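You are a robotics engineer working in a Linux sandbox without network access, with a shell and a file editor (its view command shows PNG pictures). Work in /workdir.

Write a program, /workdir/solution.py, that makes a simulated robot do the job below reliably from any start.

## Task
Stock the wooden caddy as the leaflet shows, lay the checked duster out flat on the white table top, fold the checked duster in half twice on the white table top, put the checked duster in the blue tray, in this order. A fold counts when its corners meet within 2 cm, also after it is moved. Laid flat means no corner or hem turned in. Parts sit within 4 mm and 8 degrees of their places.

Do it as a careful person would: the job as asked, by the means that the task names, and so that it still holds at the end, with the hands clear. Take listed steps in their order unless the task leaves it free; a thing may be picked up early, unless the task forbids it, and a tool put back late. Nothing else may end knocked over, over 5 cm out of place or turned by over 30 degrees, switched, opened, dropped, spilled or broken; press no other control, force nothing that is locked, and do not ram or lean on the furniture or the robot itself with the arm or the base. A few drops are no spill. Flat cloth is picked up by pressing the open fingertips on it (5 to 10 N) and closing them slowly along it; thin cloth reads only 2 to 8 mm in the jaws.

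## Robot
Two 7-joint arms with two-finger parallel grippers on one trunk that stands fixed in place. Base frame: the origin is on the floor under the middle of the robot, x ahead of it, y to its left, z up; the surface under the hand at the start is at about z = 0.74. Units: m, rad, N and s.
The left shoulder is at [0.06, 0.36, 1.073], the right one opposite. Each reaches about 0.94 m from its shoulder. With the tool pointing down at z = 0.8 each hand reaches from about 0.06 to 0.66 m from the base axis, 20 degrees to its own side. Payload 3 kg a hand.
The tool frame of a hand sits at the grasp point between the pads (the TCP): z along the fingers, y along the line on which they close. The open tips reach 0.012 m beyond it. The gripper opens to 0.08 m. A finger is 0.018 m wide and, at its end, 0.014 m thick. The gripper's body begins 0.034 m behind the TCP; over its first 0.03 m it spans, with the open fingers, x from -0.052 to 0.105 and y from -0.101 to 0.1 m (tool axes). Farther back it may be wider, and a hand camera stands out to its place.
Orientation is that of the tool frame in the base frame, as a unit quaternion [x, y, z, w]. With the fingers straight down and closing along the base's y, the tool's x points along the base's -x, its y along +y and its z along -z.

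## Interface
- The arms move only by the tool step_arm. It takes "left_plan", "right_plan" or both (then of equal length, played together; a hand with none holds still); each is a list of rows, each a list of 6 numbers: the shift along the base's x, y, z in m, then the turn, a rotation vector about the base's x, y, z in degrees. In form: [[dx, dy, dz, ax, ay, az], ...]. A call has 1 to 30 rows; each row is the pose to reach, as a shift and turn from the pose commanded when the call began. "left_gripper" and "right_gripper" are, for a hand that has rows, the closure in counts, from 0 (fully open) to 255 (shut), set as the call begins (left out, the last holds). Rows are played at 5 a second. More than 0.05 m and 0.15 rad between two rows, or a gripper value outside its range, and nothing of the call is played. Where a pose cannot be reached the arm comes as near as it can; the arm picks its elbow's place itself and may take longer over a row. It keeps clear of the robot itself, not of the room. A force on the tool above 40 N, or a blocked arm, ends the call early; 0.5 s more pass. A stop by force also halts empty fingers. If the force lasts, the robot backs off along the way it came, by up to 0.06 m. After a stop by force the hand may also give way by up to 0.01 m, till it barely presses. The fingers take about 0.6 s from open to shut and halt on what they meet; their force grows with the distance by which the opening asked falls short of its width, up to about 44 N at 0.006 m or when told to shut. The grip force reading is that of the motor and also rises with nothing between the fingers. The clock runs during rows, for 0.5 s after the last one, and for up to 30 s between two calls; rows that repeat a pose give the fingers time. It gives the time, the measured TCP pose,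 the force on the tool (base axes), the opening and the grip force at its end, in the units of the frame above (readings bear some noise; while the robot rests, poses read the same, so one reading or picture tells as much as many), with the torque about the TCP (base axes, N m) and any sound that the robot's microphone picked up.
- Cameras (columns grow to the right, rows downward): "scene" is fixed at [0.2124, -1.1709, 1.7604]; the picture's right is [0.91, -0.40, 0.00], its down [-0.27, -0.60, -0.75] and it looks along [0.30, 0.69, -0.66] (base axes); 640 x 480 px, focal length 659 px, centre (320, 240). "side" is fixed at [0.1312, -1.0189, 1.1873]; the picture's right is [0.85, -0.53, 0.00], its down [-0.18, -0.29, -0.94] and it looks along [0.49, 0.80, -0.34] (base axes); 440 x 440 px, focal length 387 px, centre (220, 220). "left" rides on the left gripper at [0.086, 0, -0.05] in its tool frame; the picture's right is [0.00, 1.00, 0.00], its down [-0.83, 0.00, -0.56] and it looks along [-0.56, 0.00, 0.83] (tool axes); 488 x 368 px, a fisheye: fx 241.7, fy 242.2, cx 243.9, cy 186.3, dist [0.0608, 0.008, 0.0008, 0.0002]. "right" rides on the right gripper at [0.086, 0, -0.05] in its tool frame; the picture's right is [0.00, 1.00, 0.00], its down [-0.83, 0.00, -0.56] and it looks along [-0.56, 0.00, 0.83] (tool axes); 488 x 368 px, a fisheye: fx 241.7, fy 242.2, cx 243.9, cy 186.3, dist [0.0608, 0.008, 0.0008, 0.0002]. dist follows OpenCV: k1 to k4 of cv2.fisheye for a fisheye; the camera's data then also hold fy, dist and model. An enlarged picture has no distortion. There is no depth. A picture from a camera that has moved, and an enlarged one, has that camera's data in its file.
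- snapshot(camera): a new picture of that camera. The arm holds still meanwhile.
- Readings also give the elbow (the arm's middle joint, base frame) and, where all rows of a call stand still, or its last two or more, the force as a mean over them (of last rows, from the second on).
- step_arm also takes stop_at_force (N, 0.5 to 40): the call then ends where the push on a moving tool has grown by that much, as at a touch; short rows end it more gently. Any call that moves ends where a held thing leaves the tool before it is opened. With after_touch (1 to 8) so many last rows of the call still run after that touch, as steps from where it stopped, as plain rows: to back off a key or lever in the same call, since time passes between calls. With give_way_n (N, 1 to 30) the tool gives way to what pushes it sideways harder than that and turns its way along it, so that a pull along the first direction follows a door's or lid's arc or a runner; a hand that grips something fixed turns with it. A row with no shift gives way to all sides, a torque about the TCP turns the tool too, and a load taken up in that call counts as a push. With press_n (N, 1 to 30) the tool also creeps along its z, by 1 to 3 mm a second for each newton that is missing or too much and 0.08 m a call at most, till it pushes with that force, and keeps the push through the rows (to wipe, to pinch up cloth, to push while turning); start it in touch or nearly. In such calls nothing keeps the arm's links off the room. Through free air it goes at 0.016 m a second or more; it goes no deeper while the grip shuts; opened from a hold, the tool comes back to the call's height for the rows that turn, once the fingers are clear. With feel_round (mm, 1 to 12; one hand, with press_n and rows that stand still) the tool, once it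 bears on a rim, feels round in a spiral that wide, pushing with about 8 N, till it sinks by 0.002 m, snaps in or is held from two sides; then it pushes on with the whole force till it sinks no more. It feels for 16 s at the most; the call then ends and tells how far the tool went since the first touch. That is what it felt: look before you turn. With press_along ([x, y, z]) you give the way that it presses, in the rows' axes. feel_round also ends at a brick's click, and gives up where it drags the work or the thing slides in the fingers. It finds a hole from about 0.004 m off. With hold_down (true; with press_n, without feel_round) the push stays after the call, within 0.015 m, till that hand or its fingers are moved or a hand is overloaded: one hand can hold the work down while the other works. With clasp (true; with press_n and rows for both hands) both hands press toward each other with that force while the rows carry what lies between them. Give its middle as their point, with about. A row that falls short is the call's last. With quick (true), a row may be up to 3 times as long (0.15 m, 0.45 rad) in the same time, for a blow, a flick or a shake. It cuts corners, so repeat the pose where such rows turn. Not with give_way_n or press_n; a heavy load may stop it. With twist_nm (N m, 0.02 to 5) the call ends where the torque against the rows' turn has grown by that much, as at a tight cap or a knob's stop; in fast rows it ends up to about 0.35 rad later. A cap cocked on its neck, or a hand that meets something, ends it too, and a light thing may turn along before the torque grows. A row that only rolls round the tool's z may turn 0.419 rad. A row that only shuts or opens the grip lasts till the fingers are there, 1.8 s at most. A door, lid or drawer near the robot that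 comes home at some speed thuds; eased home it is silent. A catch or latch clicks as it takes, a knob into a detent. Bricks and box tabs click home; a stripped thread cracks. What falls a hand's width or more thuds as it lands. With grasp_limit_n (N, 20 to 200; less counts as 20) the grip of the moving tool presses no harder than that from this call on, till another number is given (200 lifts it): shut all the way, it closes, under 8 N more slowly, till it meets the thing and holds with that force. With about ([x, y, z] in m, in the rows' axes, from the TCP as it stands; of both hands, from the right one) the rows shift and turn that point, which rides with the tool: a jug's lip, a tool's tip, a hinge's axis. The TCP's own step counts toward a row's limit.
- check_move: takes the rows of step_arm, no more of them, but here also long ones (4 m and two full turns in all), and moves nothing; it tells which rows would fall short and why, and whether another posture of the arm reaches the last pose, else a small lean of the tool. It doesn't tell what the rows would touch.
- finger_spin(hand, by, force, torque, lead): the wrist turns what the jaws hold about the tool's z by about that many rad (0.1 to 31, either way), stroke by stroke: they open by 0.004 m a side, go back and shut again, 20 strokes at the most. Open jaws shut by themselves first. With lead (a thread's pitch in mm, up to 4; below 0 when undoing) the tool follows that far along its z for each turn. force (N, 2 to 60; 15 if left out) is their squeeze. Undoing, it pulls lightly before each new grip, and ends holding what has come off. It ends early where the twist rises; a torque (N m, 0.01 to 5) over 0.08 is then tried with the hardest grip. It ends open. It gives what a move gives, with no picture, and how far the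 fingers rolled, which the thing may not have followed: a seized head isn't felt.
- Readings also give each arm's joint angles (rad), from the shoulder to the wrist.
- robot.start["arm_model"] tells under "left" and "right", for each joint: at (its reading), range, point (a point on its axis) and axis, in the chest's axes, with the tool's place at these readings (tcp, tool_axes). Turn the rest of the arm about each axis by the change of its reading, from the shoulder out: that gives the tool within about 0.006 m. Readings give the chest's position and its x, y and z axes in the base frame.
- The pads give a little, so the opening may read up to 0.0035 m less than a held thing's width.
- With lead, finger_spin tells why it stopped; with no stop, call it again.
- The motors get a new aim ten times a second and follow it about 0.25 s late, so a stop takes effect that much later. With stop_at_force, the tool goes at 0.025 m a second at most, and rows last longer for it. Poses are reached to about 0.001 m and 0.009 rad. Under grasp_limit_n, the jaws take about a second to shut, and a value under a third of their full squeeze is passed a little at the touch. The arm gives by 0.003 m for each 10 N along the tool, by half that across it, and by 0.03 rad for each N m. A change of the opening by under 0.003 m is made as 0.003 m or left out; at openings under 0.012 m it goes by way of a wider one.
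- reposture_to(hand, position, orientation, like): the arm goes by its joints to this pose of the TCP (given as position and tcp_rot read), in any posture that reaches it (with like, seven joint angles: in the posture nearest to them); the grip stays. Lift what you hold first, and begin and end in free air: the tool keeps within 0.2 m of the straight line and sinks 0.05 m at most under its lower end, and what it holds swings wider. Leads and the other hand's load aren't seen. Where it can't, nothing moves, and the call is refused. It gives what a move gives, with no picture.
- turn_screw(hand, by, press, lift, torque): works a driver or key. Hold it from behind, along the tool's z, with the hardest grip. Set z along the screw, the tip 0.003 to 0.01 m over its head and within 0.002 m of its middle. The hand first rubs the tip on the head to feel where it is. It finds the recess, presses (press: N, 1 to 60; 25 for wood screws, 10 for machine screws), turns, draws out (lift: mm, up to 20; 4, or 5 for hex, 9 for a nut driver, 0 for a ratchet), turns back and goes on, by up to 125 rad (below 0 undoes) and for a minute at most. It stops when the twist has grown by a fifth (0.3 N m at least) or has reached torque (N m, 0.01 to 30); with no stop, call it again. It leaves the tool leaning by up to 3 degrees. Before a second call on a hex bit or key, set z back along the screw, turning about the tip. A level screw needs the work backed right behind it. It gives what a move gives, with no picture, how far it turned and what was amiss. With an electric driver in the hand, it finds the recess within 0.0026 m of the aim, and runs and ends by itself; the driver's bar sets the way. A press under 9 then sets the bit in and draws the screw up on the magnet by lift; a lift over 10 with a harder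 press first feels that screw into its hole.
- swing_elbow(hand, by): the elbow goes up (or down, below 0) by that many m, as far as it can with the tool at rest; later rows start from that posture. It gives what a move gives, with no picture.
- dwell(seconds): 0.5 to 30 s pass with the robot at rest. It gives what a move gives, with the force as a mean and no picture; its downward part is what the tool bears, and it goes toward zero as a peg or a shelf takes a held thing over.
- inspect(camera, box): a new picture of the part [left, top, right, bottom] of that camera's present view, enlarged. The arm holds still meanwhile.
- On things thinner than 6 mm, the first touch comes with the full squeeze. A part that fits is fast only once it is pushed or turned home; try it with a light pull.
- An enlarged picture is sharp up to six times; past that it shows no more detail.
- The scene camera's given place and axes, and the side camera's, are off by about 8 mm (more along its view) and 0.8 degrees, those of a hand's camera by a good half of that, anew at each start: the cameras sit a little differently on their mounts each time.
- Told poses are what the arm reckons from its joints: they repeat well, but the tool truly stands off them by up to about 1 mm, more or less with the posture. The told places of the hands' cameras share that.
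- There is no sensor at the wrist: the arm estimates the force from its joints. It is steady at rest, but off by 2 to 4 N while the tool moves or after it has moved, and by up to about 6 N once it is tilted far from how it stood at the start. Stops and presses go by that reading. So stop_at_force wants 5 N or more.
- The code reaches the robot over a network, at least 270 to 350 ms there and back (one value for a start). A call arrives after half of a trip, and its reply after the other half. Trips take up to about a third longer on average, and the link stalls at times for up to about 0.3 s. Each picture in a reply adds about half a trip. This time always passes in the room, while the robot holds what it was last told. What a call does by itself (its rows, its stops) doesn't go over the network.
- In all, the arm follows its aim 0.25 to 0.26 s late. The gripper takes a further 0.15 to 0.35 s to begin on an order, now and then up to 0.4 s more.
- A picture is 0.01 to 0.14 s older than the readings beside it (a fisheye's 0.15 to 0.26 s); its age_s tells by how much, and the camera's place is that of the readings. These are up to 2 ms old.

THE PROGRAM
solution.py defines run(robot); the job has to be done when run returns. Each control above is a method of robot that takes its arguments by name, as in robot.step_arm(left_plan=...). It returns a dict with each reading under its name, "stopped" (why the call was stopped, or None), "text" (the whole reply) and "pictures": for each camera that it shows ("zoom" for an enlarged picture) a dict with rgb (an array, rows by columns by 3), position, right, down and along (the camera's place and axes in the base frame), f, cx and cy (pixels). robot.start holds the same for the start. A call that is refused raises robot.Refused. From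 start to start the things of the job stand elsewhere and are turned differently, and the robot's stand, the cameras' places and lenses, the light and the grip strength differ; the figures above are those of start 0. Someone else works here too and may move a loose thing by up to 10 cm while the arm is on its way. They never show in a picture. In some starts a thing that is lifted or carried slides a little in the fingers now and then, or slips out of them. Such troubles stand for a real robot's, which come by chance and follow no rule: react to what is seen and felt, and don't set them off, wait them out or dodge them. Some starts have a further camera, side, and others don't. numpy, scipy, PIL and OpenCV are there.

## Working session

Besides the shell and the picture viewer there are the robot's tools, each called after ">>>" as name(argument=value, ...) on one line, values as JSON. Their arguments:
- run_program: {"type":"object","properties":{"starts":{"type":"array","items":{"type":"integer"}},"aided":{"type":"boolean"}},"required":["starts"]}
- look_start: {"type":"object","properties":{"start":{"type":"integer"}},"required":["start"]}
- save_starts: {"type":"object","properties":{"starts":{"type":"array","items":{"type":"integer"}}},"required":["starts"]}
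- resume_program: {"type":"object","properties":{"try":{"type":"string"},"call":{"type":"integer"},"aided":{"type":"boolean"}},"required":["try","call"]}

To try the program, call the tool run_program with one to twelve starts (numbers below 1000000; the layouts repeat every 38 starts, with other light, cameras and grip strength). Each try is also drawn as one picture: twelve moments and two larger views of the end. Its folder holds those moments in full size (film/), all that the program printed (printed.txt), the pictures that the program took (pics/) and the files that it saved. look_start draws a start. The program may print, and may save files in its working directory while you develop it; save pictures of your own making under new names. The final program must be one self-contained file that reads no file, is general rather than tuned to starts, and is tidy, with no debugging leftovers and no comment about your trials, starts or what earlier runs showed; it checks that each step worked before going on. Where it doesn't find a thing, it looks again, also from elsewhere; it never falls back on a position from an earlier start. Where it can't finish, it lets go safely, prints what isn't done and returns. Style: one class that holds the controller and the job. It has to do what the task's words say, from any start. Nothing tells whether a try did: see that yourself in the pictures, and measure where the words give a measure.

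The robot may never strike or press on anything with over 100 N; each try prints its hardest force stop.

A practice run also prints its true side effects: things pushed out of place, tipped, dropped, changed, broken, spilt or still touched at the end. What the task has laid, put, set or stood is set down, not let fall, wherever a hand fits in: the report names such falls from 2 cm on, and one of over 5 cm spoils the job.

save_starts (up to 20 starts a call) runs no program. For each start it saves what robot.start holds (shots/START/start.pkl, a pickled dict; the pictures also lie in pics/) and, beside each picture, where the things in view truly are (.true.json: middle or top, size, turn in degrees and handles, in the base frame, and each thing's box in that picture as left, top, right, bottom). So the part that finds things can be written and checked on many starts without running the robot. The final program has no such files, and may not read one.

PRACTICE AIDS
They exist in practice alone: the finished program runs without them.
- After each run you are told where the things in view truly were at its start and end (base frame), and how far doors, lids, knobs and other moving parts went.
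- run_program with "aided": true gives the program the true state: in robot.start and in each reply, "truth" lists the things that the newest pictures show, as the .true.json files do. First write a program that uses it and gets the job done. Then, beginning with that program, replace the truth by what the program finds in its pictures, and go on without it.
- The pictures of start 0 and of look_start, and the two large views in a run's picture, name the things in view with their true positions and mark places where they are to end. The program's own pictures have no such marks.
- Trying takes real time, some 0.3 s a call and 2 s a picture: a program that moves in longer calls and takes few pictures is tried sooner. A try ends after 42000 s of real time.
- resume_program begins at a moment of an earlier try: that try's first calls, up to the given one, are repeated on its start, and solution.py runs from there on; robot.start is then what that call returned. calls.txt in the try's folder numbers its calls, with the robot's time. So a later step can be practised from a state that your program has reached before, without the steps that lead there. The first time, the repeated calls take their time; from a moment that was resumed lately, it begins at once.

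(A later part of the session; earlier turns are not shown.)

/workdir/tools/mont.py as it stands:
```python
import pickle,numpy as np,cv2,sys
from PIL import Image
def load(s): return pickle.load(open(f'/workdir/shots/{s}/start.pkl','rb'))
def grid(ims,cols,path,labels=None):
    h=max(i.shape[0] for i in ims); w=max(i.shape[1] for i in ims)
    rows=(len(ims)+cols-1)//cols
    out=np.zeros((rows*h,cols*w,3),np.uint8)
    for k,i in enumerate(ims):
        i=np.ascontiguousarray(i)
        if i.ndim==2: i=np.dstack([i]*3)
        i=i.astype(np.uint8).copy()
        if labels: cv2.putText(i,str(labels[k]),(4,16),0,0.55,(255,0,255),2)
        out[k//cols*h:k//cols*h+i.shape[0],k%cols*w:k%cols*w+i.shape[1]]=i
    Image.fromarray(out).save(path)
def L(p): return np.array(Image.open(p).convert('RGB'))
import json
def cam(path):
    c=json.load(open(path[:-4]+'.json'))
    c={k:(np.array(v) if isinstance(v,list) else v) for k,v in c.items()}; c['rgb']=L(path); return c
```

```bash
cd /workdir && cat src/c_control.py src/g_look.py
```

```text
class Job:
    """The controller of the two arms, and the job that it does.

    A step that cannot go on raises RuntimeError; its caller tries again or gives up.
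    """

    def __init__(self, robot):
        self.robot = robot
        self.readings = dict(robot.start)
        self.arms = {hand: self.arm_model(hand) for hand in HANDS}
        self.aim = {hand: self.pose(hand) for hand in HANDS}
        self.mount = {hand: np.eye(4) for hand in HANDS}
        self.rest, self.gains, self.saved = {}, {}, {}
        self.table = self.tray = self.leaflet = self.caddy = self.duster = self.duster_view = None
        self.loose, self.seated, self.heap = [], [], []
        self.load = {hand: np.empty((0, 4)) for hand in HANDS}

    # ------------------------------------------------------------ readings and moves

    def pose(self, hand):
        """The measured pose of a hand."""
        return rigid(Rotation.from_quat(self.readings[hand + "_tcp_rot"]).as_matrix(),
                     self.readings[hand + "_position"])

    def joints(self, hand):
        """The measured joint angles of an arm."""
        return np.array(self.readings[hand + "_joint angles"], float)

    def opening(self, hand):
        """The measured gap between a hand's pads."""
        return float(self.readings[hand + "_gripper_width"])

    def order(self, control, **arguments):
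        """Call one of the robot's controls and keep its readings."""
        try:
            reply = getattr(self.robot, control)(**arguments)
        except self.robot.Refused as refusal:
            raise RuntimeError(f"{control} was refused: {refusal}") from refusal
        self.readings.update(reply)
        return reply

    def move(self, paths, step=0.04, settle=0, opening=None, **options):
        """Take hands along straight lines through their waypoints, in step.

        Returns whether a touch ended the move. Without options that ask for
        touch, a stop or a missed goal raises RuntimeError.
        """
        rows = subdivide({hand: np.array([[self.aim[hand], *path, *path[-1:] * settle]])
                          for hand, path in paths.items()}, step, 0.14)
        for first in range(1, next(iter(rows.values())).shape[1], 30):
            arguments = dict(options)
            for hand in paths:
                poses, start = rows[hand][0, first:first + 30], self.aim[hand]
                arguments[hand + "_plan"] = np.hstack([poses[:, :3, 3] - start[:3, 3],
                                                       np.degrees(turn_between(start, poses))]).tolist()
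                if opening is not None:
                    arguments[hand + "_gripper"] = int(round(255 * (1 - opening / FULL_OPEN)))
            reply = self.order("step_arm", **arguments)
            short = "out of reach" in reply["text"]
            for hand in paths:
                strayed = reply["stopped"] or short or "press_n" in options
                self.aim[hand] = self.pose(hand) if strayed else rows[hand][0, first:first + 30][-1]
            if short or (reply["stopped"] and not {"stop_at_force", "press_n"} & set(options)):
                raise RuntimeError(reply["stopped"] or "a pose was out of reach")
            if reply["stopped"]:
                return True
        return False

    def set_jaws(self, hands, opening, **options):
        """Open or shut the jaws of hands that stay where they are."""
        self.move({hand: [self.aim[hand]] for hand in hands}, opening=opening, **options)

    def route(self, hand, postures, goal):
        """The room on, and the stations of, an arm's best way to the joint angles goal from the arms' postures."""
        start, other = postures[hand], postures[OTHER[hand]]
        if np.abs(goal - start).max() < 0.02:
            return 1.0, []
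        ends = np.array([start, goal])
        routes = [[]]
        for rise in (0.07, 0.16):
            raised = np.array([shifted(pose, rise) for pose in self.flange(hand, ends)])
            above = self.solve(hand, ends, raised, 8)[0]
            routes += [[above[0]], [above[1]], [above[0], above[1]]]
        if hand in self.rest:
            routes += [[self.rest[hand]], [above[0], self.rest[hand], above[1]]]
        rooms = [self.route_room(hand, [start, *route, goal], other) for route in routes]
        chosen = next(route for route, room in zip(routes, rooms) if room >= min(0.025, max(rooms) - 0.002))
        return max(rooms) - min(0.002, self.route_room(hand, [start, start], other) - 0.002), [*chosen, goal]

    def stations(self, orders):
        """The way through free air by the first roomy one of orders, all lists of (hand, joint angles), or None."""
        best, most = None, 0.0
        for order in orders:
            postures, stations, least = {hand: self.joints(hand) for hand in HANDS}, [], 1.0
            for hand, goal in order:
                room, route = self.route(hand, postures, goal)
                postures[hand], least = goal, min(least, room)
                stations += [(hand, posture) for posture in route]
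            if least >= most:
                best, most = stations, least + 0.003
            if most > 0.02:
                break
        return best

    def travel(self, *orders):
        """Take the arms through free air by one of orders. Where they are hemmed in, they draw back first."""
        for _ in range(3):
            stations = self.stations(orders)
            if stations is not None:
                try:
                    for hand, posture in stations:
                        self.reposture(hand, posture)
                    return
                except RuntimeError as trouble:
                    if not isinstance(trouble.__cause__, self.robot.Refused):
                        raise
            self.draw_back()
        raise RuntimeError("the arms have no free way")

    def draw_back(self):
        """Raise the hands over the things on the table and take them a little toward where they wait."""
        paths = {}
        for hand, posture in self.rest.items():
            way, up = (self.flange(hand, posture[None])[0] - self.aim[hand])[:2, 3], max(CARRY_Z - self.aim[hand][2, 3], 0)
            paths[hand] = [shifted(self.aim[hand], up), shifted(self.aim[hand], up + 0.02, min(length(way), 0.08) * unit(way))]
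        if paths:
            self.move(paths)

    def reposture(self, hand, posture):
        """Turn an arm's joints evenly to a posture, in two legs if the tool would swing wide."""
        joints = np.linspace(self.joints(hand), posture, 13)
        poses = self.flange(hand, joints)
        tips = poses[:, :3, 3]
        if (min(tips[[0, -1], 2]) - tips[:, 2].min() > 0.035
                or length(tips - np.linspace(tips[0], tips[-1], 13)).max() > 0.15):
            self.reposture(hand, joints[6])
        reply = self.order("reposture_to", hand=hand, position=tips[-1].tolist(), like=posture.tolist(),
                           orientation=Rotation.from_matrix(poses[-1, :3, :3]).as_quat().tolist())
        self.aim[hand] = self.pose(hand) if reply["stopped"] else poses[-1]
        if reply["stopped"]:
            raise RuntimeError(reply["stopped"])

    def park(self, hand):
        """Draw an arm back to its own side, clear of the work."""
        if hand not in self.rest:
            shoulder, side = self.arms[hand]["points"][0, :2], SIDE[hand]
            choices = [(abs(swing - 0.6) + 4 * reach,
                        [tool_pose(at_height(shoulder + reach * heading(side * swing), TABLE_Z + 0.3), side * swing)])
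                       for swing in np.arange(-0.6, 0.9, 0.15) for reach in (0.33, 0.39)]
            found = self.plan({hand: choices}, margin=0.04)
            if found is None:
                raise RuntimeError(f"the {hand} arm has no place to wait")
            self.rest[hand] = found[hand]["posture"]
        self.travel([(hand, self.rest[hand])])

    # ------------------------------------------------------------ arm model and planning

    def arm_model(self, hand):
        """The joints of an arm in the base frame, and balls that fill its links."""
        told = self.robot.start["arm_model"][hand]
        chest = rigid(np.transpose(self.robot.start["chest axes"]), self.robot.start["chest position"])
        points, axes = transform(chest, told["point"]), unit(np.array(told["axis"]) @ chest[:3, :3].T)
        tool = chest @ rigid(Rotation.from_matrix(np.transpose(told["tool_axes"])).as_matrix(), told["tcp"])
        upper = unit(points[2] - points[1])
        fore = axes[4] * np.sign(axes[4] @ (points[4] - points[3]))
        inward, fingers = -SIDE[hand] * axes[5], tool[:3, 2]
        hub = tool[:3, 3] + fingers * ((points[5] - tool[:3, 3]) @ fingers)
        balls = [(2, points[1] + along * upper, 0.06) for along in (0.12, 0.22)]
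        balls += [(3, points[3] + across * axes[3], 0.057) for across in (-0.06, 0.0, 0.06)]
        balls += [(4, points[4] - back * fore + across * inward, radius) for back, across, radius in (
            (0.29, 0.0, 0.06), (0.22, 0.0, 0.06), (0.17, 0.045, 0.05), (0.12, 0.075, 0.038),
            (0.07, 0.085, 0.038), (0.0, 0.08, 0.052), (0.0, 0.04, 0.05), (0.0, -0.005, 0.05))]
        balls += [(5, hub + along * fingers, 0.047) for along in (-0.035, 0.0, 0.04, 0.075)]
        low, high = np.transpose(told["range"])
        return {"zero": np.array(told["at"]), "low": low + 0.04, "high": high - 0.04, "points": points, "axes": axes,
                "tool": tool, "links": np.array([ball[0] for ball in balls]),
                "balls": np.array([[*ball[1], ball[2]] for ball in balls])}

    @staticmethod
    def gripper_balls(opening):
        """Balls (x, y, z, radius in the tool frame) that fill the gripper; the fingers come first."""
        fingers = [(0.0, side * (opening / 2 + out), z, radius)
                   for out, z, radius in ((0.007, 0.004, 0.0085), (0.008, -0.008, 0.009),
                                          (0.013, -0.02, 0.01), (0.016, -0.032, 0.012)) for side in (-1, 1)]
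        body = [(0.0, y, -0.057, 0.023) for y in np.linspace(-0.081, 0.081, 9)]
        body += [(0.0, y, -0.09, 0.026) for y in np.linspace(-0.078, 0.078, 5)]
        fittings = [(-0.034, 0.0, -0.064, 0.024), (0.089, 0.0, -0.067, 0.021), (0.056, 0.0, -0.087, 0.014),
                    (-0.048, 0.048, -0.135, 0.026), (-0.048, -0.048, -0.135, 0.026)]
        return np.array(fingers + body + fittings)

    def link_frames(self, hand, joints):
        """How each link has moved from the model's posture, for rows of joint angles."""
        arm = self.arms[hand]
        turns = (joints - arm["zero"])[..., None] * arm["axes"]
        frames = np.zeros((len(joints), 7, 4, 4))
        frames[..., :3, :3] = Rotation.from_rotvec(turns.reshape(-1, 3)).as_matrix().reshape(-1, 7, 3, 3)
        frames[..., :3, 3] = arm["points"] - np.einsum("nkij,kj->nki", frames[..., :3, :3], arm["points"])
        frames[..., 3, 3] = 1
        for k in range(1, 7):
            frames[:, k] = frames[:, k - 1] @ frames[:, k]
        return frames

    def flange(self, hand, joints):
        """The tool poses for rows of joint angles."""
        return self.link_frames(hand, joints)[:, 6] @ self.arms[hand]["tool"]

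    def body(self, hand, joints, opening, laden=False):
        """Centres (per row of joint angles) and radii of the balls of gripper, arm and, if laden, what it holds."""
        arm, gripper = self.arms[hand], self.gripper_balls(opening)
        gripper = np.vstack([gripper, self.load[hand]]) if laden else gripper
        centres = np.vstack([transform(arm["tool"], gripper[:, :3]), arm["balls"][:, :3]])
        frames = self.link_frames(hand, joints)[:, np.r_[np.full(len(gripper), 6), arm["links"]], :3]
        return (np.einsum("nkij,kj->nki", frames[..., :3], centres) + frames[..., 3],
                np.r_[gripper[:, 3], arm["balls"][:, 3]])

    def solve(self, hand, joints, goals, rounds):
        """Move rows of joint angles by the least change toward poses; also tells which get there."""
        arm = self.arms[hand]
        for remaining in range(rounds, -1, -1):
            frames = self.link_frames(hand, joints)
            tools = frames[:, 6] @ arm["tool"]
            error = np.hstack([goals[:, :3, 3] - tools[:, :3, 3], 0.3 * turn_between(tools, goals)])
            if remaining == 0 or np.abs(error).max() < 1e-5:
                break
            axes = np.einsum("nkij,kj->nki", frames[..., :3, :3], arm["axes"])
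            points = np.einsum("nkij,kj->nki", frames[..., :3, :3], arm["points"]) + frames[..., :3, 3]
            rates = np.concatenate([np.cross(axes, tools[:, None, :3, 3] - points), 0.3 * axes], 2)
            normal = rates.transpose(0, 2, 1) @ rates + 1e-4 * np.eye(6)
            change = (rates @ np.linalg.solve(normal, error[..., None]))[..., 0]
            change /= np.maximum(np.abs(change).max(1, keepdims=True) / 0.5, 1)
            joints = np.clip(joints + change, arm["low"], arm["high"])
        wrist = frames[:, 4, :3, :3] @ arm["points"][4] + frames[:, 4, :3, 3]
        return joints, (length(error) < 0.001) & (length(wrist - arm["points"][0]) < 0.711)

    def obstacles(self, without=None):
        """All that the arms must keep off but the table top; without is a part to leave out."""
        found = [block([*to_base(self.table, way * (TABLE_HALF + WALL_GAP + 2)), self.table[2]], (2, 2), 3.0)
                 for way in np.eye(2)]
        if self.leaflet is None:
            found.append(block([*to_base(self.table, [0.22, 0]), self.table[2]], (0.12, TABLE_HALF[1]),
                               TABLE_Z + LEAFLET_HEIGHT))
        for share in np.linspace(0, 1, 8, endpoint=False) if self.leaflet is not None else ():
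            front = share * LEAFLET_SETBACK
            found.append(block([*to_base(self.leaflet, [(front + LEAFLET_DEPTH) / 2, 0]), self.leaflet[2]],
                               ((LEAFLET_DEPTH - front) / 2, LEAFLET_HALF_WIDTH),
                               TABLE_Z + (share + 0.125) * LEAFLET_HEIGHT))
        for way in np.vstack([np.eye(2), -np.eye(2)]) if self.tray is not None else ():
            found.append(block([*to_base(self.tray, way * (TRAY_HALF - 0.002)), self.tray[2]],
                               np.where(way, 0.002, TRAY_HALF), TABLE_Z + TRAY_HEIGHT))
        return found + self.caddy_obstacles(without)

    def room(self, centres, radii, obstacles):
        """How far rows of balls keep from obstacles, from the robot's stand and, the fingers apart, from the table."""
        tops = gap([block(self.table, TABLE_HALF, TABLE_Z), block((0, 0, 0), STAND_HALF, TABLE_Z + 0.01)], centres) - radii
        columns = [block([*arm["points"][0, :2], 0], (0, 0), arm["points"][0, 2] - 0.1, COLUMN_RADIUS)
                   for arm in self.arms.values()]
        return np.minimum((gap([*obstacles, *columns], centres) - radii).min(-1), tops[..., 8:].min(-1))

    @staticmethod
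    def room_between(first, second):
        """How far two arms, each given as centres and radii, keep apart beyond what the robot demands."""
        distance = length(first[0][..., :, None, :] - second[0][..., None, :, :])
        return (distance - first[1][:, None] - second[1]).min((-1, -2)) - 0.025

    def route_room(self, hand, postures, other):
        """The least room on an arm's way by the joints through postures, the other arm being in a posture."""
        joints = np.vstack([np.linspace(start, end, 24) for start, end in zip(postures, postures[1:])])
        centres, radii = body = self.body(hand, joints, self.opening(hand), laden=True)
        return min(self.room(*body, self.obstacles()).min(), (centres[..., 2] - radii).min() - TABLE_Z,
                   self.room_between(body, self.body(OTHER[hand], other[None], FULL_OPEN)).min())

    def trace(self, hand, paths, elbows):
        """The joint angles along finely cut paths, and which of the paths the arm can follow."""
        side, first = SIDE[hand], paths[:, 0]
        toward = bearing(first[:, :2, 3] - 0.2 * first[:, :2, 2] - self.arms[hand]["points"][0, :2])
        roll = side * (bearing(first[:, :2, 1] - leftward(first[:, :2, 0])) - np.pi / 2 - toward)
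        middle = (self.arms[hand]["low"][6] + self.arms[hand]["high"][6]) / 2
        joints = np.tile([0.0, 0.4, 0.0, 1.9, 0.0, 0.9, 0.0], (len(paths), 1))
        joints[:, 0], joints[:, 2] = -side * toward - 0.8 * elbows, elbows
        joints[:, 6] = middle + wrap(roll - middle)
        joints, able = self.solve(hand, joints, first, 14)
        course = np.repeat(joints[:, None], paths.shape[1], 1)
        for k in range(1, paths.shape[1]):
            live = np.flatnonzero(able)
            if len(live):
                course[live, k], able[live] = self.solve(hand, course[live, k - 1], paths[live, k], 3)
        return course, able

    def plan(self, choices, opening=FULL_OPEN, margin=0.01, obstacles=None):
        """The cheapest of each hand's (cost, waypoints) choices that the arms can follow together.

        Gives, per hand, the choice's index, path, cost and starting posture, or None.
        """
        obstacles = self.obstacles() if obstacles is None else obstacles
        fine = subdivide({hand: np.array([path for _, path in options]) for hand, options in choices.items()},
                         0.06, 0.35)
        ranked = {}
        for hand, options in choices.items():
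            index, elbows = np.tile(np.arange(len(options)), 3), np.repeat([0.0, -0.7, 0.7], len(options))
            course, able = self.trace(hand, fine[hand][index], elbows)
            if not able.any():
                return None
            course, index, elbows = course[able], index[able], elbows[able]
            centres, radii = self.body(hand, course.reshape(-1, 7), opening)
            centres = centres.reshape(*course.shape[:2], -1, 3)
            room = self.room(centres, radii, obstacles).min(1)
            cost = (np.array([options[i][0] for i in index]) + 0.2 * np.abs(elbows)
                    + 40 * np.maximum(margin + 0.012 - room, 0) + 0.02 * length(course[:, 0] - self.joints(hand)))
            ranked[hand] = [{"index": index[i], "path": options[index[i]][1], "cost": cost[i],
                             "posture": course[i, 0], "body": (centres[i], radii)}
                            for i in np.argsort(cost) if room[i] >= margin][:40]
        for picks in sorted(itertools.product(*ranked.values()), key=lambda ps: sum(p["cost"] for p in ps)):
            bodies = [pick["body"] for pick in picks]
            idle = OTHER[next(iter(choices))]
            if len(picks) == 1:
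                bodies.append(self.body(idle, self.rest.get(idle, self.joints(idle))[None], FULL_OPEN))
            if self.room_between(*[(c[:1], r) for c, r in bodies]).min() > 0.005 \
                    and self.room_between(*bodies).min() > 0.005:
                return dict(zip(choices, picks))
        return None

    @staticmethod
    def cost_of(plan):
        """What a plan costs in all."""
        return sum(way["cost"] for way in plan.values())

    def cheapest(self, plans):
        """The cheapest of plans, of which some may be None."""
        best = min(filter(None, plans), key=self.cost_of, default=None)
        if best is None:
            raise RuntimeError("no hand can get there")
        return best

    def take_up(self, plan):
        """Bring the arms to the start of a plan; an arm that has no part in it waits aside."""
        for hand in HANDS:
            if hand not in plan:
                self.park(hand)
        orders = list(itertools.permutations([(hand, way["posture"]) for hand, way in plan.items()]))
        self.travel(*orders, *([(order[-1][0], self.rest[order[-1][0]]), *order] for order in orders))


    # ------------------------------------------------------------ seeing the duster

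    def duster_outline(self, views):
        """The duster's outline (anticlockwise, a point every 2 mm) in views, and whether they show it all round."""
        raster = level_grid(self.table, 0.8, 0.002, TABLE_Z + 0.002)
        layers = []
        for view in views:
            caddy = covered(view, [hull_of_block(block(self.caddy, BOARD_HALF, POST_Z))])
            layer = sample(view, raster, np.where(caddy | self.on_leaflet(view), np.float32("nan"), redness(view["image"])))
            layer[unit(view["frame"][:3, 3] - raster)[..., 2] < 0.55] = np.nan
            layers.append(layer - np.nanpercentile(layer[within(self.table, TABLE_HALF, raster) & (layer > -0.1)], 35))
        red = np.fmin.reduce(layers)
        checks = cv2.morphologyEx(np.uint8(red > 0.09), cv2.MORPH_OPEN, disc(1))
        border = largest_patch(checks, 12)
        if len(border[0]) < 130:
            return None, False
        return evenly(raster[border][:, :2], 0.002), not ndimage.maximum_filter(np.isnan(red), 9)[border].any()

    @staticmethod
    def sharpen(view, outline):
        """An outline drawn anew from an enlarged view, in which even the cream checks are warmer than the table."""
        raster = level_grid(outline.mean(0), 0.36, 0.0015, TABLE_Z + 0.002)
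        red, green, blue = np.moveaxis(np.log(sample(view, raster, cv2.GaussianBlur(view["image"], (0, 0), 1.2)) + 8), -1, 0)
        inside = cv2.fillPoly(np.zeros(red.shape, np.uint8), [np.int32((outline - raster[0, 0, :2]) / 0.0015)], 1)
        near, tones = cv2.dilate(inside, disc(13)) > 0, np.nan_to_num(np.dstack([red - blue, -green]))
        tones -= np.median(tones[~near & (red > 4.4)], 0)
        bare = np.float32(~near & (np.abs(tones) < [0.08, 0.4]).all(-1))[..., None].repeat(2, -1)
        tones -= cv2.GaussianBlur(tones * bare, (0, 0), 12) / (cv2.GaussianBlur(bare, (0, 0), 12) + 1e-3)
        warmth, shade = np.moveaxis(tones, -1, 0)
        warm = warmth > np.maximum(0.3 * cv2.dilate(warmth, disc(3)), np.maximum(0.35 * shade, 0.035))
        cloth = cv2.morphologyEx(np.uint8(np.where(np.isnan(red), inside, near & warm)), cv2.MORPH_OPEN, disc(1))
        return evenly(raster[largest_patch(cloth, 8)][:, :2], 0.002)

    def see_duster(self):
        """The duster's outline, seen from above where it last lay or, failing that, sought over the whole table."""
        views, outline = [], None
        for turn in (0.0, -0.6, 0.6, -1.2):
            view = self.look_at(self.duster, 0.46, slant=0.15, yaw=self.table[2] + turn)
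            views += [] if view is None else [view]
            outline, whole = self.duster_outline(views) if views else (None, False)
            if outline is None:
                outline, whole = self.duster_outline(self.survey(0.05 * turn))[0], False
            if outline is not None:
                self.duster = (outline.min(0) + outline.max(0)) / 2
            if whole:
                views = [self.enlarge(view, at_height(self.duster, TABLE_Z), length(outline - self.duster).max() + 0.02)]
                outline = self.sharpen(views[0], outline)
                break
        if outline is None:
            raise RuntimeError("the duster was not found")
        self.note_duster(views, outline)
        self.duster_view = views[-1]
        return outline
```

```bash
cd /workdir && cat tools/hist.py tools/seq.py tools/choose.py tools/lib.py; python3 tools/hist.py runs/074_*
```

```text
import sys,re
for r in sys.argv[1:]:
    out=''; lays={}
    for l in open(r+'/log.txt'):
        if l.startswith('  DUSTER'): out+=' | %s:%d'%(l.split()[1],100*float(l.split()[-1]))
        elif l.startswith('  taut'): out+='/%s'%l.split()[1][2:4]
        elif l.startswith('  lay'): lays[re.search(r'\[.*\]',l)[0]]='e' if 'True' in l else 'd'
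        elif l.startswith('  flat True'): out+='F'
        elif l.startswith('  act'): m=re.search(r'\[.*\]',l); out+=' '+l.split()[1]+(lays.get(m[0],'?') if m else '')
        elif l.startswith('Trouble'): out+=' !'+('reach' if 'reach' in l else 'fing' if 'fingers' in l else 'force' if 'force' in l else l.split()[-1])
        elif l.startswith('Traceback'): out+=' CRASH'
        elif l.startswith('  FOLD'): out+=' ['+l.split('| e')[-1].strip()+']'
        elif l.startswith('STAGE stowed') or l.startswith('STAGE home'): out+=' %s %.0f'%(l.split()[1],1000*float(l.split()[2]))
    print(r[5:],out)
# seq.py cols size run k... : top views at one scale, with the pinches that followed
exec(open('/workdir/tools/lib.py').read())
import re,os
cols,size=int(sys.argv[1]),int(sys.argv[2]); ims=[]; R=float(os.environ.get('R',0.28))
for a in sys.argv[3:]:
    if not a.isdigit(): r='/workdir/runs/'+a; log=open(r+'/log.txt').read(); continue
    d=undump(r+'/dust%02d.pkl'%int(a)); O=d['outline']; c=(O.min(0)+O.max(0))/2; st=2*R/size
    im=topshow(sample(d['views'][-1],level_grid(c,R,st,TABLE_Z+0.003))*1.2); n=len(im)
    px=lambda p:tuple(np.int32(np.round((n-1)/2-(np.array(p)[1::-1]-c[::-1])/st)).tolist())
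    if d['truth']:
        for k,p in enumerate(d['truth']['own_corners']): cv2.circle(im,px(p),3,(0,255,0) if k%2 else (0,160,255),-1)
    seg=log.split('  DUSTER %d '%int(a))[1].split('  DUSTER')[0]
    for l in [l for l in seg.split('\n') if 'press_n' in l][:1]:
        for p in re.findall(r' p(\[.*?\])',l): cv2.circle(im,px(eval(p)),6,(0,0,255),2)
    cv2.putText(im,r.split('start')[1]+'.'+a+' '+' '.join(re.findall(r'taut (\S+)',seg)+re.findall(r'  act (\S+)',seg)),(2,14),0,0.5,(255,0,255),2); ims.append(cv2.resize(im,(size,size)))
montage(ims,cols,'/workdir/view/a.png')
# choose.py cols size run k... : what open_up would do in saved states
exec(open('/workdir/tools/lib.py').read())
import io,contextlib
cols,size=int(sys.argv[1]),int(sys.argv[2]); ims=[]; R=0.3
for a in sys.argv[3:]:
    if not a.isdigit(): r='/workdir/runs/'+a; continue
    d=undump(r+'/dust%02d.pkl'%int(a)); O=d['outline']; c=(O.min(0)+O.max(0))/2; st=2*R/size
    im=topshow(sample(d['views'][-1],level_grid(c,R,st,TABLE_Z+0.003))*1.2); n=len(im)
    px=lambda p:tuple(np.int32(np.round((n-1)/2-(np.array(p)[1::-1]-c[::-1])/st)).tolist())
    j=run_job(r,'dust%02d'%int(a)); m=hem_marks(d['views'][-1],O); res=[]
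    j.spread=lambda *x:res.append(x); j.trail=lambda t:None; t0=time.time(); out=io.StringIO()
    with contextlib.redirect_stdout(out): j.open_up(O,m,[])
    for P,sq in hems_of(O,m):
        if len(P)>30:
            cv2.polylines(im,[np.array([px(p) for p in P])],False,(255,200,0),2)
            for p,s in zip(P[[0,-1]],sq):
                if s: cv2.circle(im,px(p),4,(0,200,0),-1)
    tag='tr'
    if res:
        hold,plan,end=res[0]; l=[l for l in out.getvalue().split('\n') if str(end) in l][0]
        for h in HANDS: cv2.circle(im,px(plan[h]['path'][1][:2,3]),6,(0,0,255) if h=='left' else (0,200,255),2)
        cv2.arrowedLine(im,px(to_base(end,[-hold.hang,0])),px(end),(0,0,0),1)
        tag='%.1f %s c%s'%(hold.merit,'e' if 'True' in l else 'd',l.split()[1])
    cv2.putText(im,r.split('start')[1]+'.'+a+' '+tag+' %.0fs'%(time.time()-t0),(2,14),0,0.5,(255,0,255),2); ims.append(cv2.resize(im,(size,size)))
montage(ims,cols,'/workdir/view/a.png')
import sys,glob,types,pickle,time; sys.path.insert(0,'/workdir/tools')
import numpy as np, cv2
import truth as TR
from mont import grid as montage, L
np.set_printoptions(precision=4,suppress=True,linewidth=170)
exec(''.join(open(f).read() for f in sorted(glob.glob('/workdir/src/[a-y]_*.py'))))
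def job(s):
    return Job(types.SimpleNamespace(start=TR.load(s)))
def start_views(j): return [j.view_of(p,c) for c,p in j.robot.start['pictures'].items()]
def u8(im): return np.nan_to_num(im).clip(0,255).astype(np.uint8)
def topshow(im): return np.ascontiguousarray(u8(im).swapaxes(0,1)[::-1,::-1])
def unpack(x):
    if isinstance(x,dict): return {k:(v.astype(np.float32) if k in('image','whole') else unpack(v)) for k,v in x.items()}
    if isinstance(x,(list,tuple)): return [unpack(v) for v in x]
    return x
def undump(p): return unpack(pickle.load(open(p,'rb')))
class Fake:
    """kinematic stand-in for the robot"""
    class Refused(Exception): pass
    def __init__(s,n): s.start=TR.load(n); s.job=None; s.n=0
    def put(s,h,q):
        T=s.job.flange(h,q[None])[0]; return {h+'_position':T[:3,3],h+'_tcp_rot':Rotation.from_matrix(T[:3,:3]).as_quat(),h+'_joint angles':q,'stopped':None,'text':''}
    def reposture_to(s,hand,like,**k): s.n+=1; return s.put(hand,np.array(like))
    def snapshot(s,camera): return {'pictures':{camera:s.start['pictures'][camera]}}
    def step_arm(s,**a):
        r={}
        for h in HANDS:
            if h+'_plan' in a:
                q=s.job.joints(h)[None]; T=s.job.aim[h]
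                for row in a[h+'_plan']:
                    q,ok=s.job.solve(h,q,rigid(Rotation.from_rotvec(row[3:],degrees=True).as_matrix()@T[:3,:3],T[:3,3]+row[:3])[None],3)
                r.update(s.put(h,q[0]))
                if h+'_gripper' in a: r[h+'_gripper_width']=max(0.003,0.08*(1-a[h+'_gripper']/255))
        return r
def fake(n):
    r=Fake(n); r.job=Job(r); return r.job

def recal(j,S,more=()):
    for h in HANDS:
        V,c=S[h]; j.mount[h]=np.eye(4)
        for v in V: j.remount(v)
        j.fit_mount(h,V,j.track_features(V,c))
    for v in [*S['survey'],*more]: j.remount(v)

def truth_job(s):
    j=fake(s); T=TR.things(s); V=start_views(j)
    def pl(n):
        t=TR.get(T,n); return np.array([*t.get('centre',t.get('top'))[:2],np.radians(t['yaw']+90)])
    j.table=pl('white table top'); j.tray=pl('tray'); j.find_leaflet(V)
    for h in HANDS: j.park(h)
    j.caddy=pl('wooden caddy')
    for t in T:
        for sh in (SPOOL,POT,ROLL):
            if sh.name in t['name']: j.loose.append(Part(t['name'].split()[0],sh,at_height(t['centre'],TABLE_Z)))
    j.T=T
    return j
exec(open('/workdir/dev/hook.py').read())
def pic_view(j,f):
    import json
    p=json.load(open(f[:-4]+'.json')); p['rgb']=L(f); cam=f.split('_')[-1][:-4]
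    if cam in HANDS:
        told=rigid(np.transpose([p[a] for a in ('right','down','along')]),p['position']); s=j.robot.start; q=s['pictures'][cam]
        t0=rigid(np.transpose([q[a] for a in ('right','down','along')]),q['position']); T=told@np.linalg.inv(t0)@rigid(Rotation.from_quat(s[cam+'_tcp_rot']).as_matrix(),s[cam+'_position'])
        j.readings[cam+'_position']=T[:3,3]; j.readings[cam+'_tcp_rot']=Rotation.from_matrix(T[:3,:3]).as_quat()
        j.readings[cam+'_joint angles']=j.trace(cam,T[None,None],np.zeros(1))[0][0,0]; j.readings[OTHER[cam]+'_joint angles']=j.rest[OTHER[cam]]
    return j.view_of(p,cam)
def run_job(r,name='state'):
    j=fake(int(r.split('start')[-1])%38); d=pickle.load(open(r+'/%s.pkl'%name,'rb')); restore(j,d.get('state',d)); return j
074_start0  !fing | 1:17 tr | 2:33 D1.0d/47 | 3:52 D1.2d/34 | 4:50 H2.0d !fing | 5:50 H1.3d/16 | 6:45 D1.1d/43 | 7:53 D0.9d/44 | 8:53 D0.9d/44 | 9:51 D1.2d/44 | 10:49 D1.1d/43 !flat
074_start1  !one | 1:17 tr | 2:32 D0.9d/35 | 3:37 D1.0d/42 | 4:26 D0.9d/39 | 5:33 D0.9d/32 | 6:77 H3.1e/35 | 7:92 H3.0d/34 | 8:88 H3.1e/35 | 9:92 H3.0d/34 | 10:88 H3.1e/35 !flat
074_start12  !fing | 1:18 tr | 2:32 D1.0d/44 | 3:43 D1.1d/47 | 4:44 D1.2d/56 | 5:23 D1.0d/35 | 6:47 D1.3d/44 | 7:46 H1.5e/16 | 8:59 D1.1d/47 | 9:54 H1.6d/17 | 10:70 H1.1d/17 !flat
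074_start13  | 1:15 tr | 2:37 D0.9d/43 | 3:51 D1.0d/42 | 4:51 D1.0d/44 | 5:50 D1.0d/44 | 6:51 D1.0d/43 | 7:50 D1.0d/44 | 8:52 D1.0d/43 | 9:52 D1.0d/43 | 10:53 D0.9d/45 !flat
074_start2  | 1:21 tr | 2:43 H1.6e/20 | 3:51 H2.0d/20 | 4:98 H2.8d/33 | 5:86 H3.1e !fing | 6:87 H2.7e !fing | 7:88 H2.6e !fing | 8:87 H2.6e !fing | 9:87 H2.7e !fing | 10:87 H1.2d/21 !flat
074_start3  !fing | 1:15 tr | 2:46 D0.9e/40 | 3:50 D1.0e/34 | 4:82 H3.0d/34 | 5:91 H3.0e/35 | 6:91 H3.0d/35 | 7:90 H3.0e/35 | 8:98 H3.1d/35 | 9:92 H3.1e/35 | 10:91 H3.1d/34 !flat
074_start4  !fing | 1:19 tr | 2:38 D1.0e/43 | 3:51 H1.5d/28 !one | 4:78 H2.8e !fing | 5:82 H2.2d/22 | 6:83 H2.6e/25 | 7:93 H2.2e/31 | 8:90 H3.0d/34 | 9:89 H3.0e/35 | 10:90 H3.0d/34 !flat
074_start5  | 1:18 tr | 2:35 H1.6d/28 | 3:80 H3.0e/34 | 4:87 H3.0d/35 | 5:81 H1.4d/20 | 6:83 H2.2e/16 | 7:95 H2.8e/35 | 8:98 H3.1d/34 | 9:82 H2.0d !fing | 10:69 H1.6d/16 !flat
074_start6  !one | 1:19 tr | 2:47 D1.0d/44 | 3:52 H1.6d !fing | 4:14 tr | 5:30 tr | 6:38 D0.9d/37 | 7:50 D0.9d/36 | 8:85 H1.9e/28 | 9:94 H3.0d/35 | 10:97 H2.7d/35 !flat
074_start7  | 1:19 tr | 2:36 D0.9d/41 | 3:35 D1.0d/44 | 4:37 tr | 5:26 tr | 6:48 D0.9d/44 | 7:46 H1.6e !fing | 8:46 D1.0d/43 | 9:51 H1.3e !fing | 10:51 D1.1d/43 !flat
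074_start8  !one | 1:18 tr | 2:34 D1.0e/44 | 3:51 H2.6e/25 | 4:87 H2.8d/31 | 5:89 H1.7e/23 | 6:69 H2.8e/27 | 7:67 H1.8d/25 | 8:79 H2.4e !fing | 9:78 H2.4e !fing | 10:78 H1.8d/25 !flat
074_start9  | 1:16 tr | 2:27 tr | 3:38 D1.1d/46 | 4:54 H1.5e/16 | 5:76 H2.2e/31 | 6:96F [17,6 14,9 max 322] | 7:51 [34,-16 5,3 max 55] | 8:30 !meet
```

```bash
cd /workdir && python3 tools/seq.py 4 380 074_start1 6 7 8 9 074_start3 5 6 7 8 9 10 074_start2 4 5
```

```text
(no output)
```

View /workdir/view/a.png

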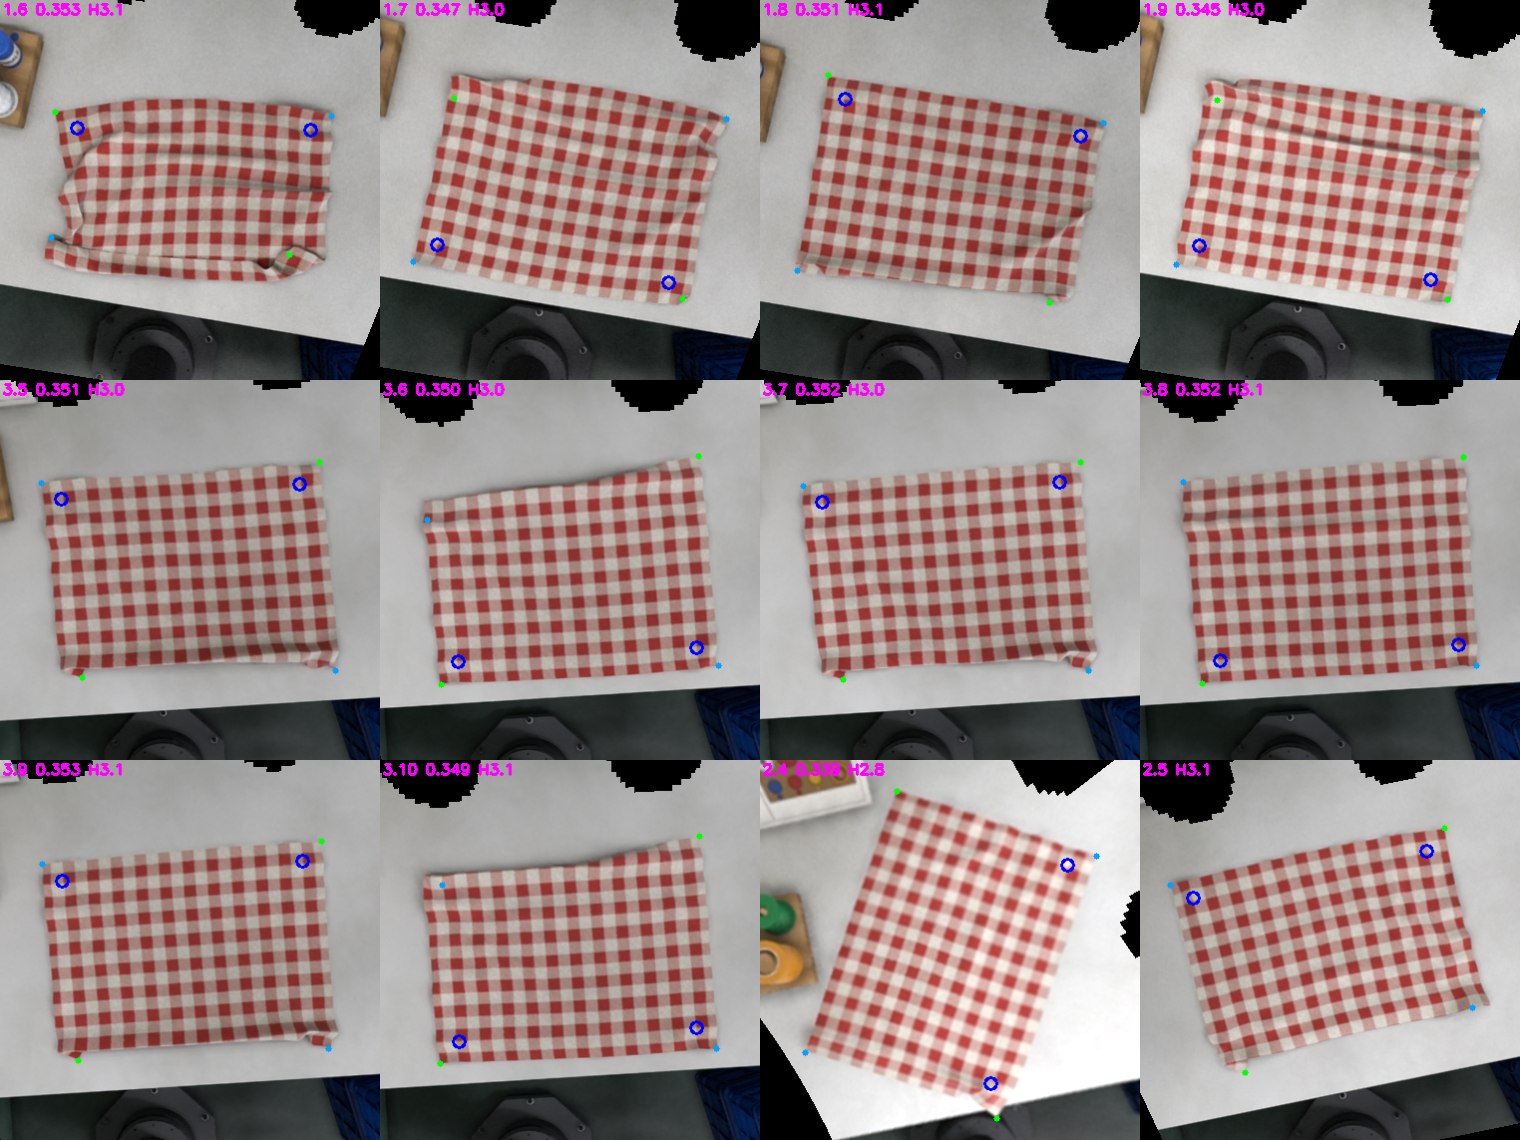

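```bash
cd /workdir && cat src_060/i_flat.py; R=0.3 python3 tools/seq.py 5 310 074_start13 2 3 4 5 6 074_start0 2 3 4 6 7 074_start7 2 3 6 7 9 074_start12 3 4 6 7 8
```

```text
    # ------------------------------------------------------------ laying the duster flat

    def trail(self, tips):
        """Lift the duster by one tip, so that it untwists, and trail it out on the table. Gives where the tip lies."""
        tips = tips[np.argsort(tips[:, 3] - 10 * length(tips[:, :2] - self.duster))[:3]]
        grips = [(0.7 * rank, np.array([*to_base(tip[:3], [-0.04, 0.0, tip[2]]), PINCH_Z + 0.01]), {hand: np.zeros(3)})
                 for rank, tip in enumerate(tips) for hand in HANDS]
        plan, end = self.plan_lay(grips, LONGEST_HANG, 0.14, [False], TIP_SPAN)
        self.pinch(plan, TIP_SPAN, 8)
        self.follow(plan, 2, 6, 0.03, settle=6)
        self.follow(plan, 6, -1, 0.025)
        self.duster = to_base(end, [-0.2, 0.0])
        self.let_go(plan, TIP_SPAN)
        return end[:2]

    def plan_stretch(self, pair, by_hem):
        """Plan to pinch two tips, the first with the left hand, lift them side by side and draw them apart."""
        pinches = np.array([tip_pinch(*pair, by_hem), tip_pinch(*pair[::-1], by_hem)])
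        across = pinches[0, :2] - pinches[1, :2]
        hold, aloft = np.array([*pinches[:, :2].mean(0), bearing(-leftward(across))]), np.array([*self.work_spot(), 0.0])
        slack = length(across) / 2 - 0.02
        tracks = {}
        for hand, pinch in zip(HANDS, pinches):
            outward = SIDE[hand] * np.pi / 2
            askew, rows = wrap(pinch[2] - hold[2] - outward), []
            for half, left_over, share, up in ((slack + 0.02, 1, 0, 0.008), (slack, 1, 0, 0.03), (slack, 0, 0, 0.25),
                                               (slack, 0, 0.5, 0.4), (slack, 0, 1, 0.4), (0.25, 0, 1, 0.4)):
                place = hold + share * (aloft - hold)
                rows.append([*to_base(place, half * heading(outward)),
                             place[2] + outward + left_over * askew + pinch[3], PINCH_Z + up])
            tracks[hand] = np.array(rows)
        return self.plan_pinches(tracks, TIP_SPAN) if abs(hold[2]) < 2.0 else None

    def spread(self, pair, plan):
        """Pinch two tips as planned, pull the duster taut between them and draw it out. Gives where they lie."""
        across = unit(pair[0, :2] - pair[1, :2])
        self.pinch(plan, TIP_SPAN, 8, {hand: -0.015 * SIDE[hand] * across for hand in HANDS})
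        self.follow(plan, 2, 6, 0.03, settle=2)
        self.follow(plan, 6, 7, 0.0065, stop_at_force=5)
        self.check_hold(HANDS)
        self.nudge({hand: (0.0, -0.006 * SIDE[hand]) for hand in HANDS})
        left, right = (self.aim[hand][:3, 3] for hand in HANDS)
        span, forward = length(left - right), -leftward(across) @ heading(pair[:, 2]).sum(0)
        hang = np.interp(span, [0.22, 0.26, 0.34, 0.38], [0.39, 0.3, 0.3, 0.25])
        print("  taut %.3f" % span, hang, round(forward, 1))
        self.note_hang()
        grips = []
        for way in (1.0, -1.0):
            hold = np.array([*(left + right)[:2] / 2, np.arccos(way), left[2]])
            grip = {hand: np.array([0.0, way * SIDE[hand] * span / 2, bearing(-leftward(self.aim[hand][:2, 1])) - hold[2]])
                    for hand in HANDS}
            grips.append((12 * max(-way * forward - 0.4, 0), hold, grip))
        plan, end = self.plan_lay(grips, hang, span + 0.12, [True, False], 0.0, [0.0])
        self.follow(plan, 1, 6, 0.03, settle=3)
        self.follow(plan, 6, -1, 0.02)
        self.duster = to_base(end, [-hang / 2, 0.0])
        self.nudge({hand: (0, 0, PINCH_Z + 0.008 - self.aim[hand][2, 3]) for hand in HANDS}, 0.015)
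        self.unpinch(HANDS, TIP_SPAN, 7)
        return [self.aim[hand][:2, 3] for hand in HANDS]

    def open_up(self, outline, handled):
        """Lift the duster and lay it down more open. handled lists the spots last held, each with its credit.

        Best are the two ends of a long hem. A tip that hung free is a corner of the duster; one that was held is
        less to be trusted. Gives the new list.
        """
        tips = tips_of(outline)
        credits = np.clip((2.5 - tips[:, 3]) / 0.8, 0, 1)
        for spot, credit in handled:
            credits[length(tips[:, :2] - spot) < 0.08] *= credit
        print("  tips", np.c_[tips[:, :2], credits].round(2).tolist())

        def merit(pair):
            line = np.linspace(*tips[pair, :2], 20)
            bare = np.mean(length(line[:, None] - outline).min(1) < 0.015)
            fit = np.interp(length(line[0] - line[-1]), [0.18, 0.3, 0.36, 0.425, 0.45], [-0.5, 0.45, 1.0, 1.0, 0.1])
            return credits[pair].sum() + fit * (0.8 + 0.6 * bare * credits[pair].max())

        best, most = None, 0.3
        if length(outline[::4, None] - outline[::4]).max() > 0.38:
            for pair in sorted(map(list, itertools.permutations(range(len(tips)), 2)), key=merit, reverse=True):
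                for by_hem, worth in ((True, merit(pair)), (False, merit(pair) - 0.2)):
                    plan = worth > most + 0.05 and self.plan_stretch(tips[pair], by_hem)
                    if plan and worth - 0.12 * self.cost_of(plan) > most:
                        best, most = (pair, plan), worth - 0.12 * self.cost_of(plan)
                        print("  pair", pair, by_hem, round(worth, 2), round(most, 2))
        if best is None:
            return [(self.trail(tips), 0.6)]
        return list(zip(self.spread(tips[best[0]], best[1]), 0.7 * credits[best[0]]))

    def sliding_room(self, corners, way):
        """How far, up to 0.2 m, the open duster can slide a way."""
        steps = np.linspace(0, 0.2, 41)
        room = self.free_room(along_sides(corners) + steps[:, None, None] * way, OVERHANG).min(1)
        return steps[np.cumprod(room >= min(room[0], 0.018) - 0.003).sum() - 1]

    def slide(self, corners, way, far):
        """Press on the open duster behind its leading hem and slide it along its weave. Gives the shift."""
        shift, middle = min(far, self.sliding_room(corners, way)) * way, corners.mean(0)
        spot = middle + (((corners - middle) @ way).max() - 0.07) * way
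        track = np.array([[*point, bearing(way), PINCH_Z + 0.008] for point in (spot, spot + shift)])
        plan = self.cheapest(self.plan_pinches({hand: track}, FULL_OPEN, np.arange(4) * np.pi / 2) for hand in HANDS)
        self.come_down(plan, FULL_OPEN)
        self.bear_down(plan, 7, shifts=dict.fromkeys(plan, shift))
        self.duster = middle + shift
        self.ease_off(plan, 7)
        self.withdraw(plan)
        print("  slid", shift)
        return shift

    def pull_out(self, corners, lack):
        """Slide the duster away from where it is turned under by lack, so that the table draws that out."""
        ways = unit(corners - np.roll(corners, 1, 0))
        way = ways[np.argmax(ways @ lack * (2 - np.abs(ways @ heading(self.table[2]))))]
        far = 2 * length(lack) + 0.06
        back = far - self.sliding_room(corners, way)
        shift = self.slide(corners, -way, min(back, 0.08)) if back > 0.03 else 0.0
        return shift + self.slide(corners + shift, way, far)

    def homeward(self, corners):
        """The way along its weave, and how far, to slide the open duster to where it is best worked on."""
        local = to_local(self.table, corners)
        off = np.array([0.03 - TABLE_HALF[0] - local[:, 0].min(), to_local(self.table, self.work_spot())[1] - local[:, 1].mean()])
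        ways = unit(corners - np.roll(corners, 1, 0))
        along = ways @ to_base([0, 0, self.table[2]], off * (np.abs(off) > [0.025, 0.07]))
        return ways[along.argmax()], along.max()

    def lay_flat(self):
        """Open the duster up till it lies flat, with room about it. Gives its corners."""
        handled, slides = [], 0
        for _ in range(30):
            outline = self.see_duster()
            corners = to_base(sheet_fit(outline, DUSTER_HALF), rectangle(DUSTER_HALF))
            lack, flat, (way, far) = max(shortfall(outline, corners), key=length), lies_flat(outline, 0.006 + 0.002 * min(slides, 3)), self.homeward(corners)
            slides = slides + 1 if length(lack) < 0.075 else np.inf
            print("  flat", flat, lack, far)
            try:
                if not flat and slides <= 3:
                    shift = self.pull_out(corners, lack)
                elif far > 0.02 and slides <= 5:
                    shift = self.slide(corners, way, far)
                elif flat:
                    return corners_of(outline, DUSTER_HALF)
                else:
                    handled, slides, shift = self.open_up(outline, handled), 0, 0.0
                handled = [(spot + shift, credit) for spot, credit in handled]
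            except RuntimeError as trouble:
                print(f"Trouble in laying the duster out: {trouble}")
                handled += [(self.aim[hand][:2, 3], 0.6) for hand in HANDS if self.opening(hand) < THINNEST]
                self.put_down()
        raise RuntimeError("it would not lie flat")
```

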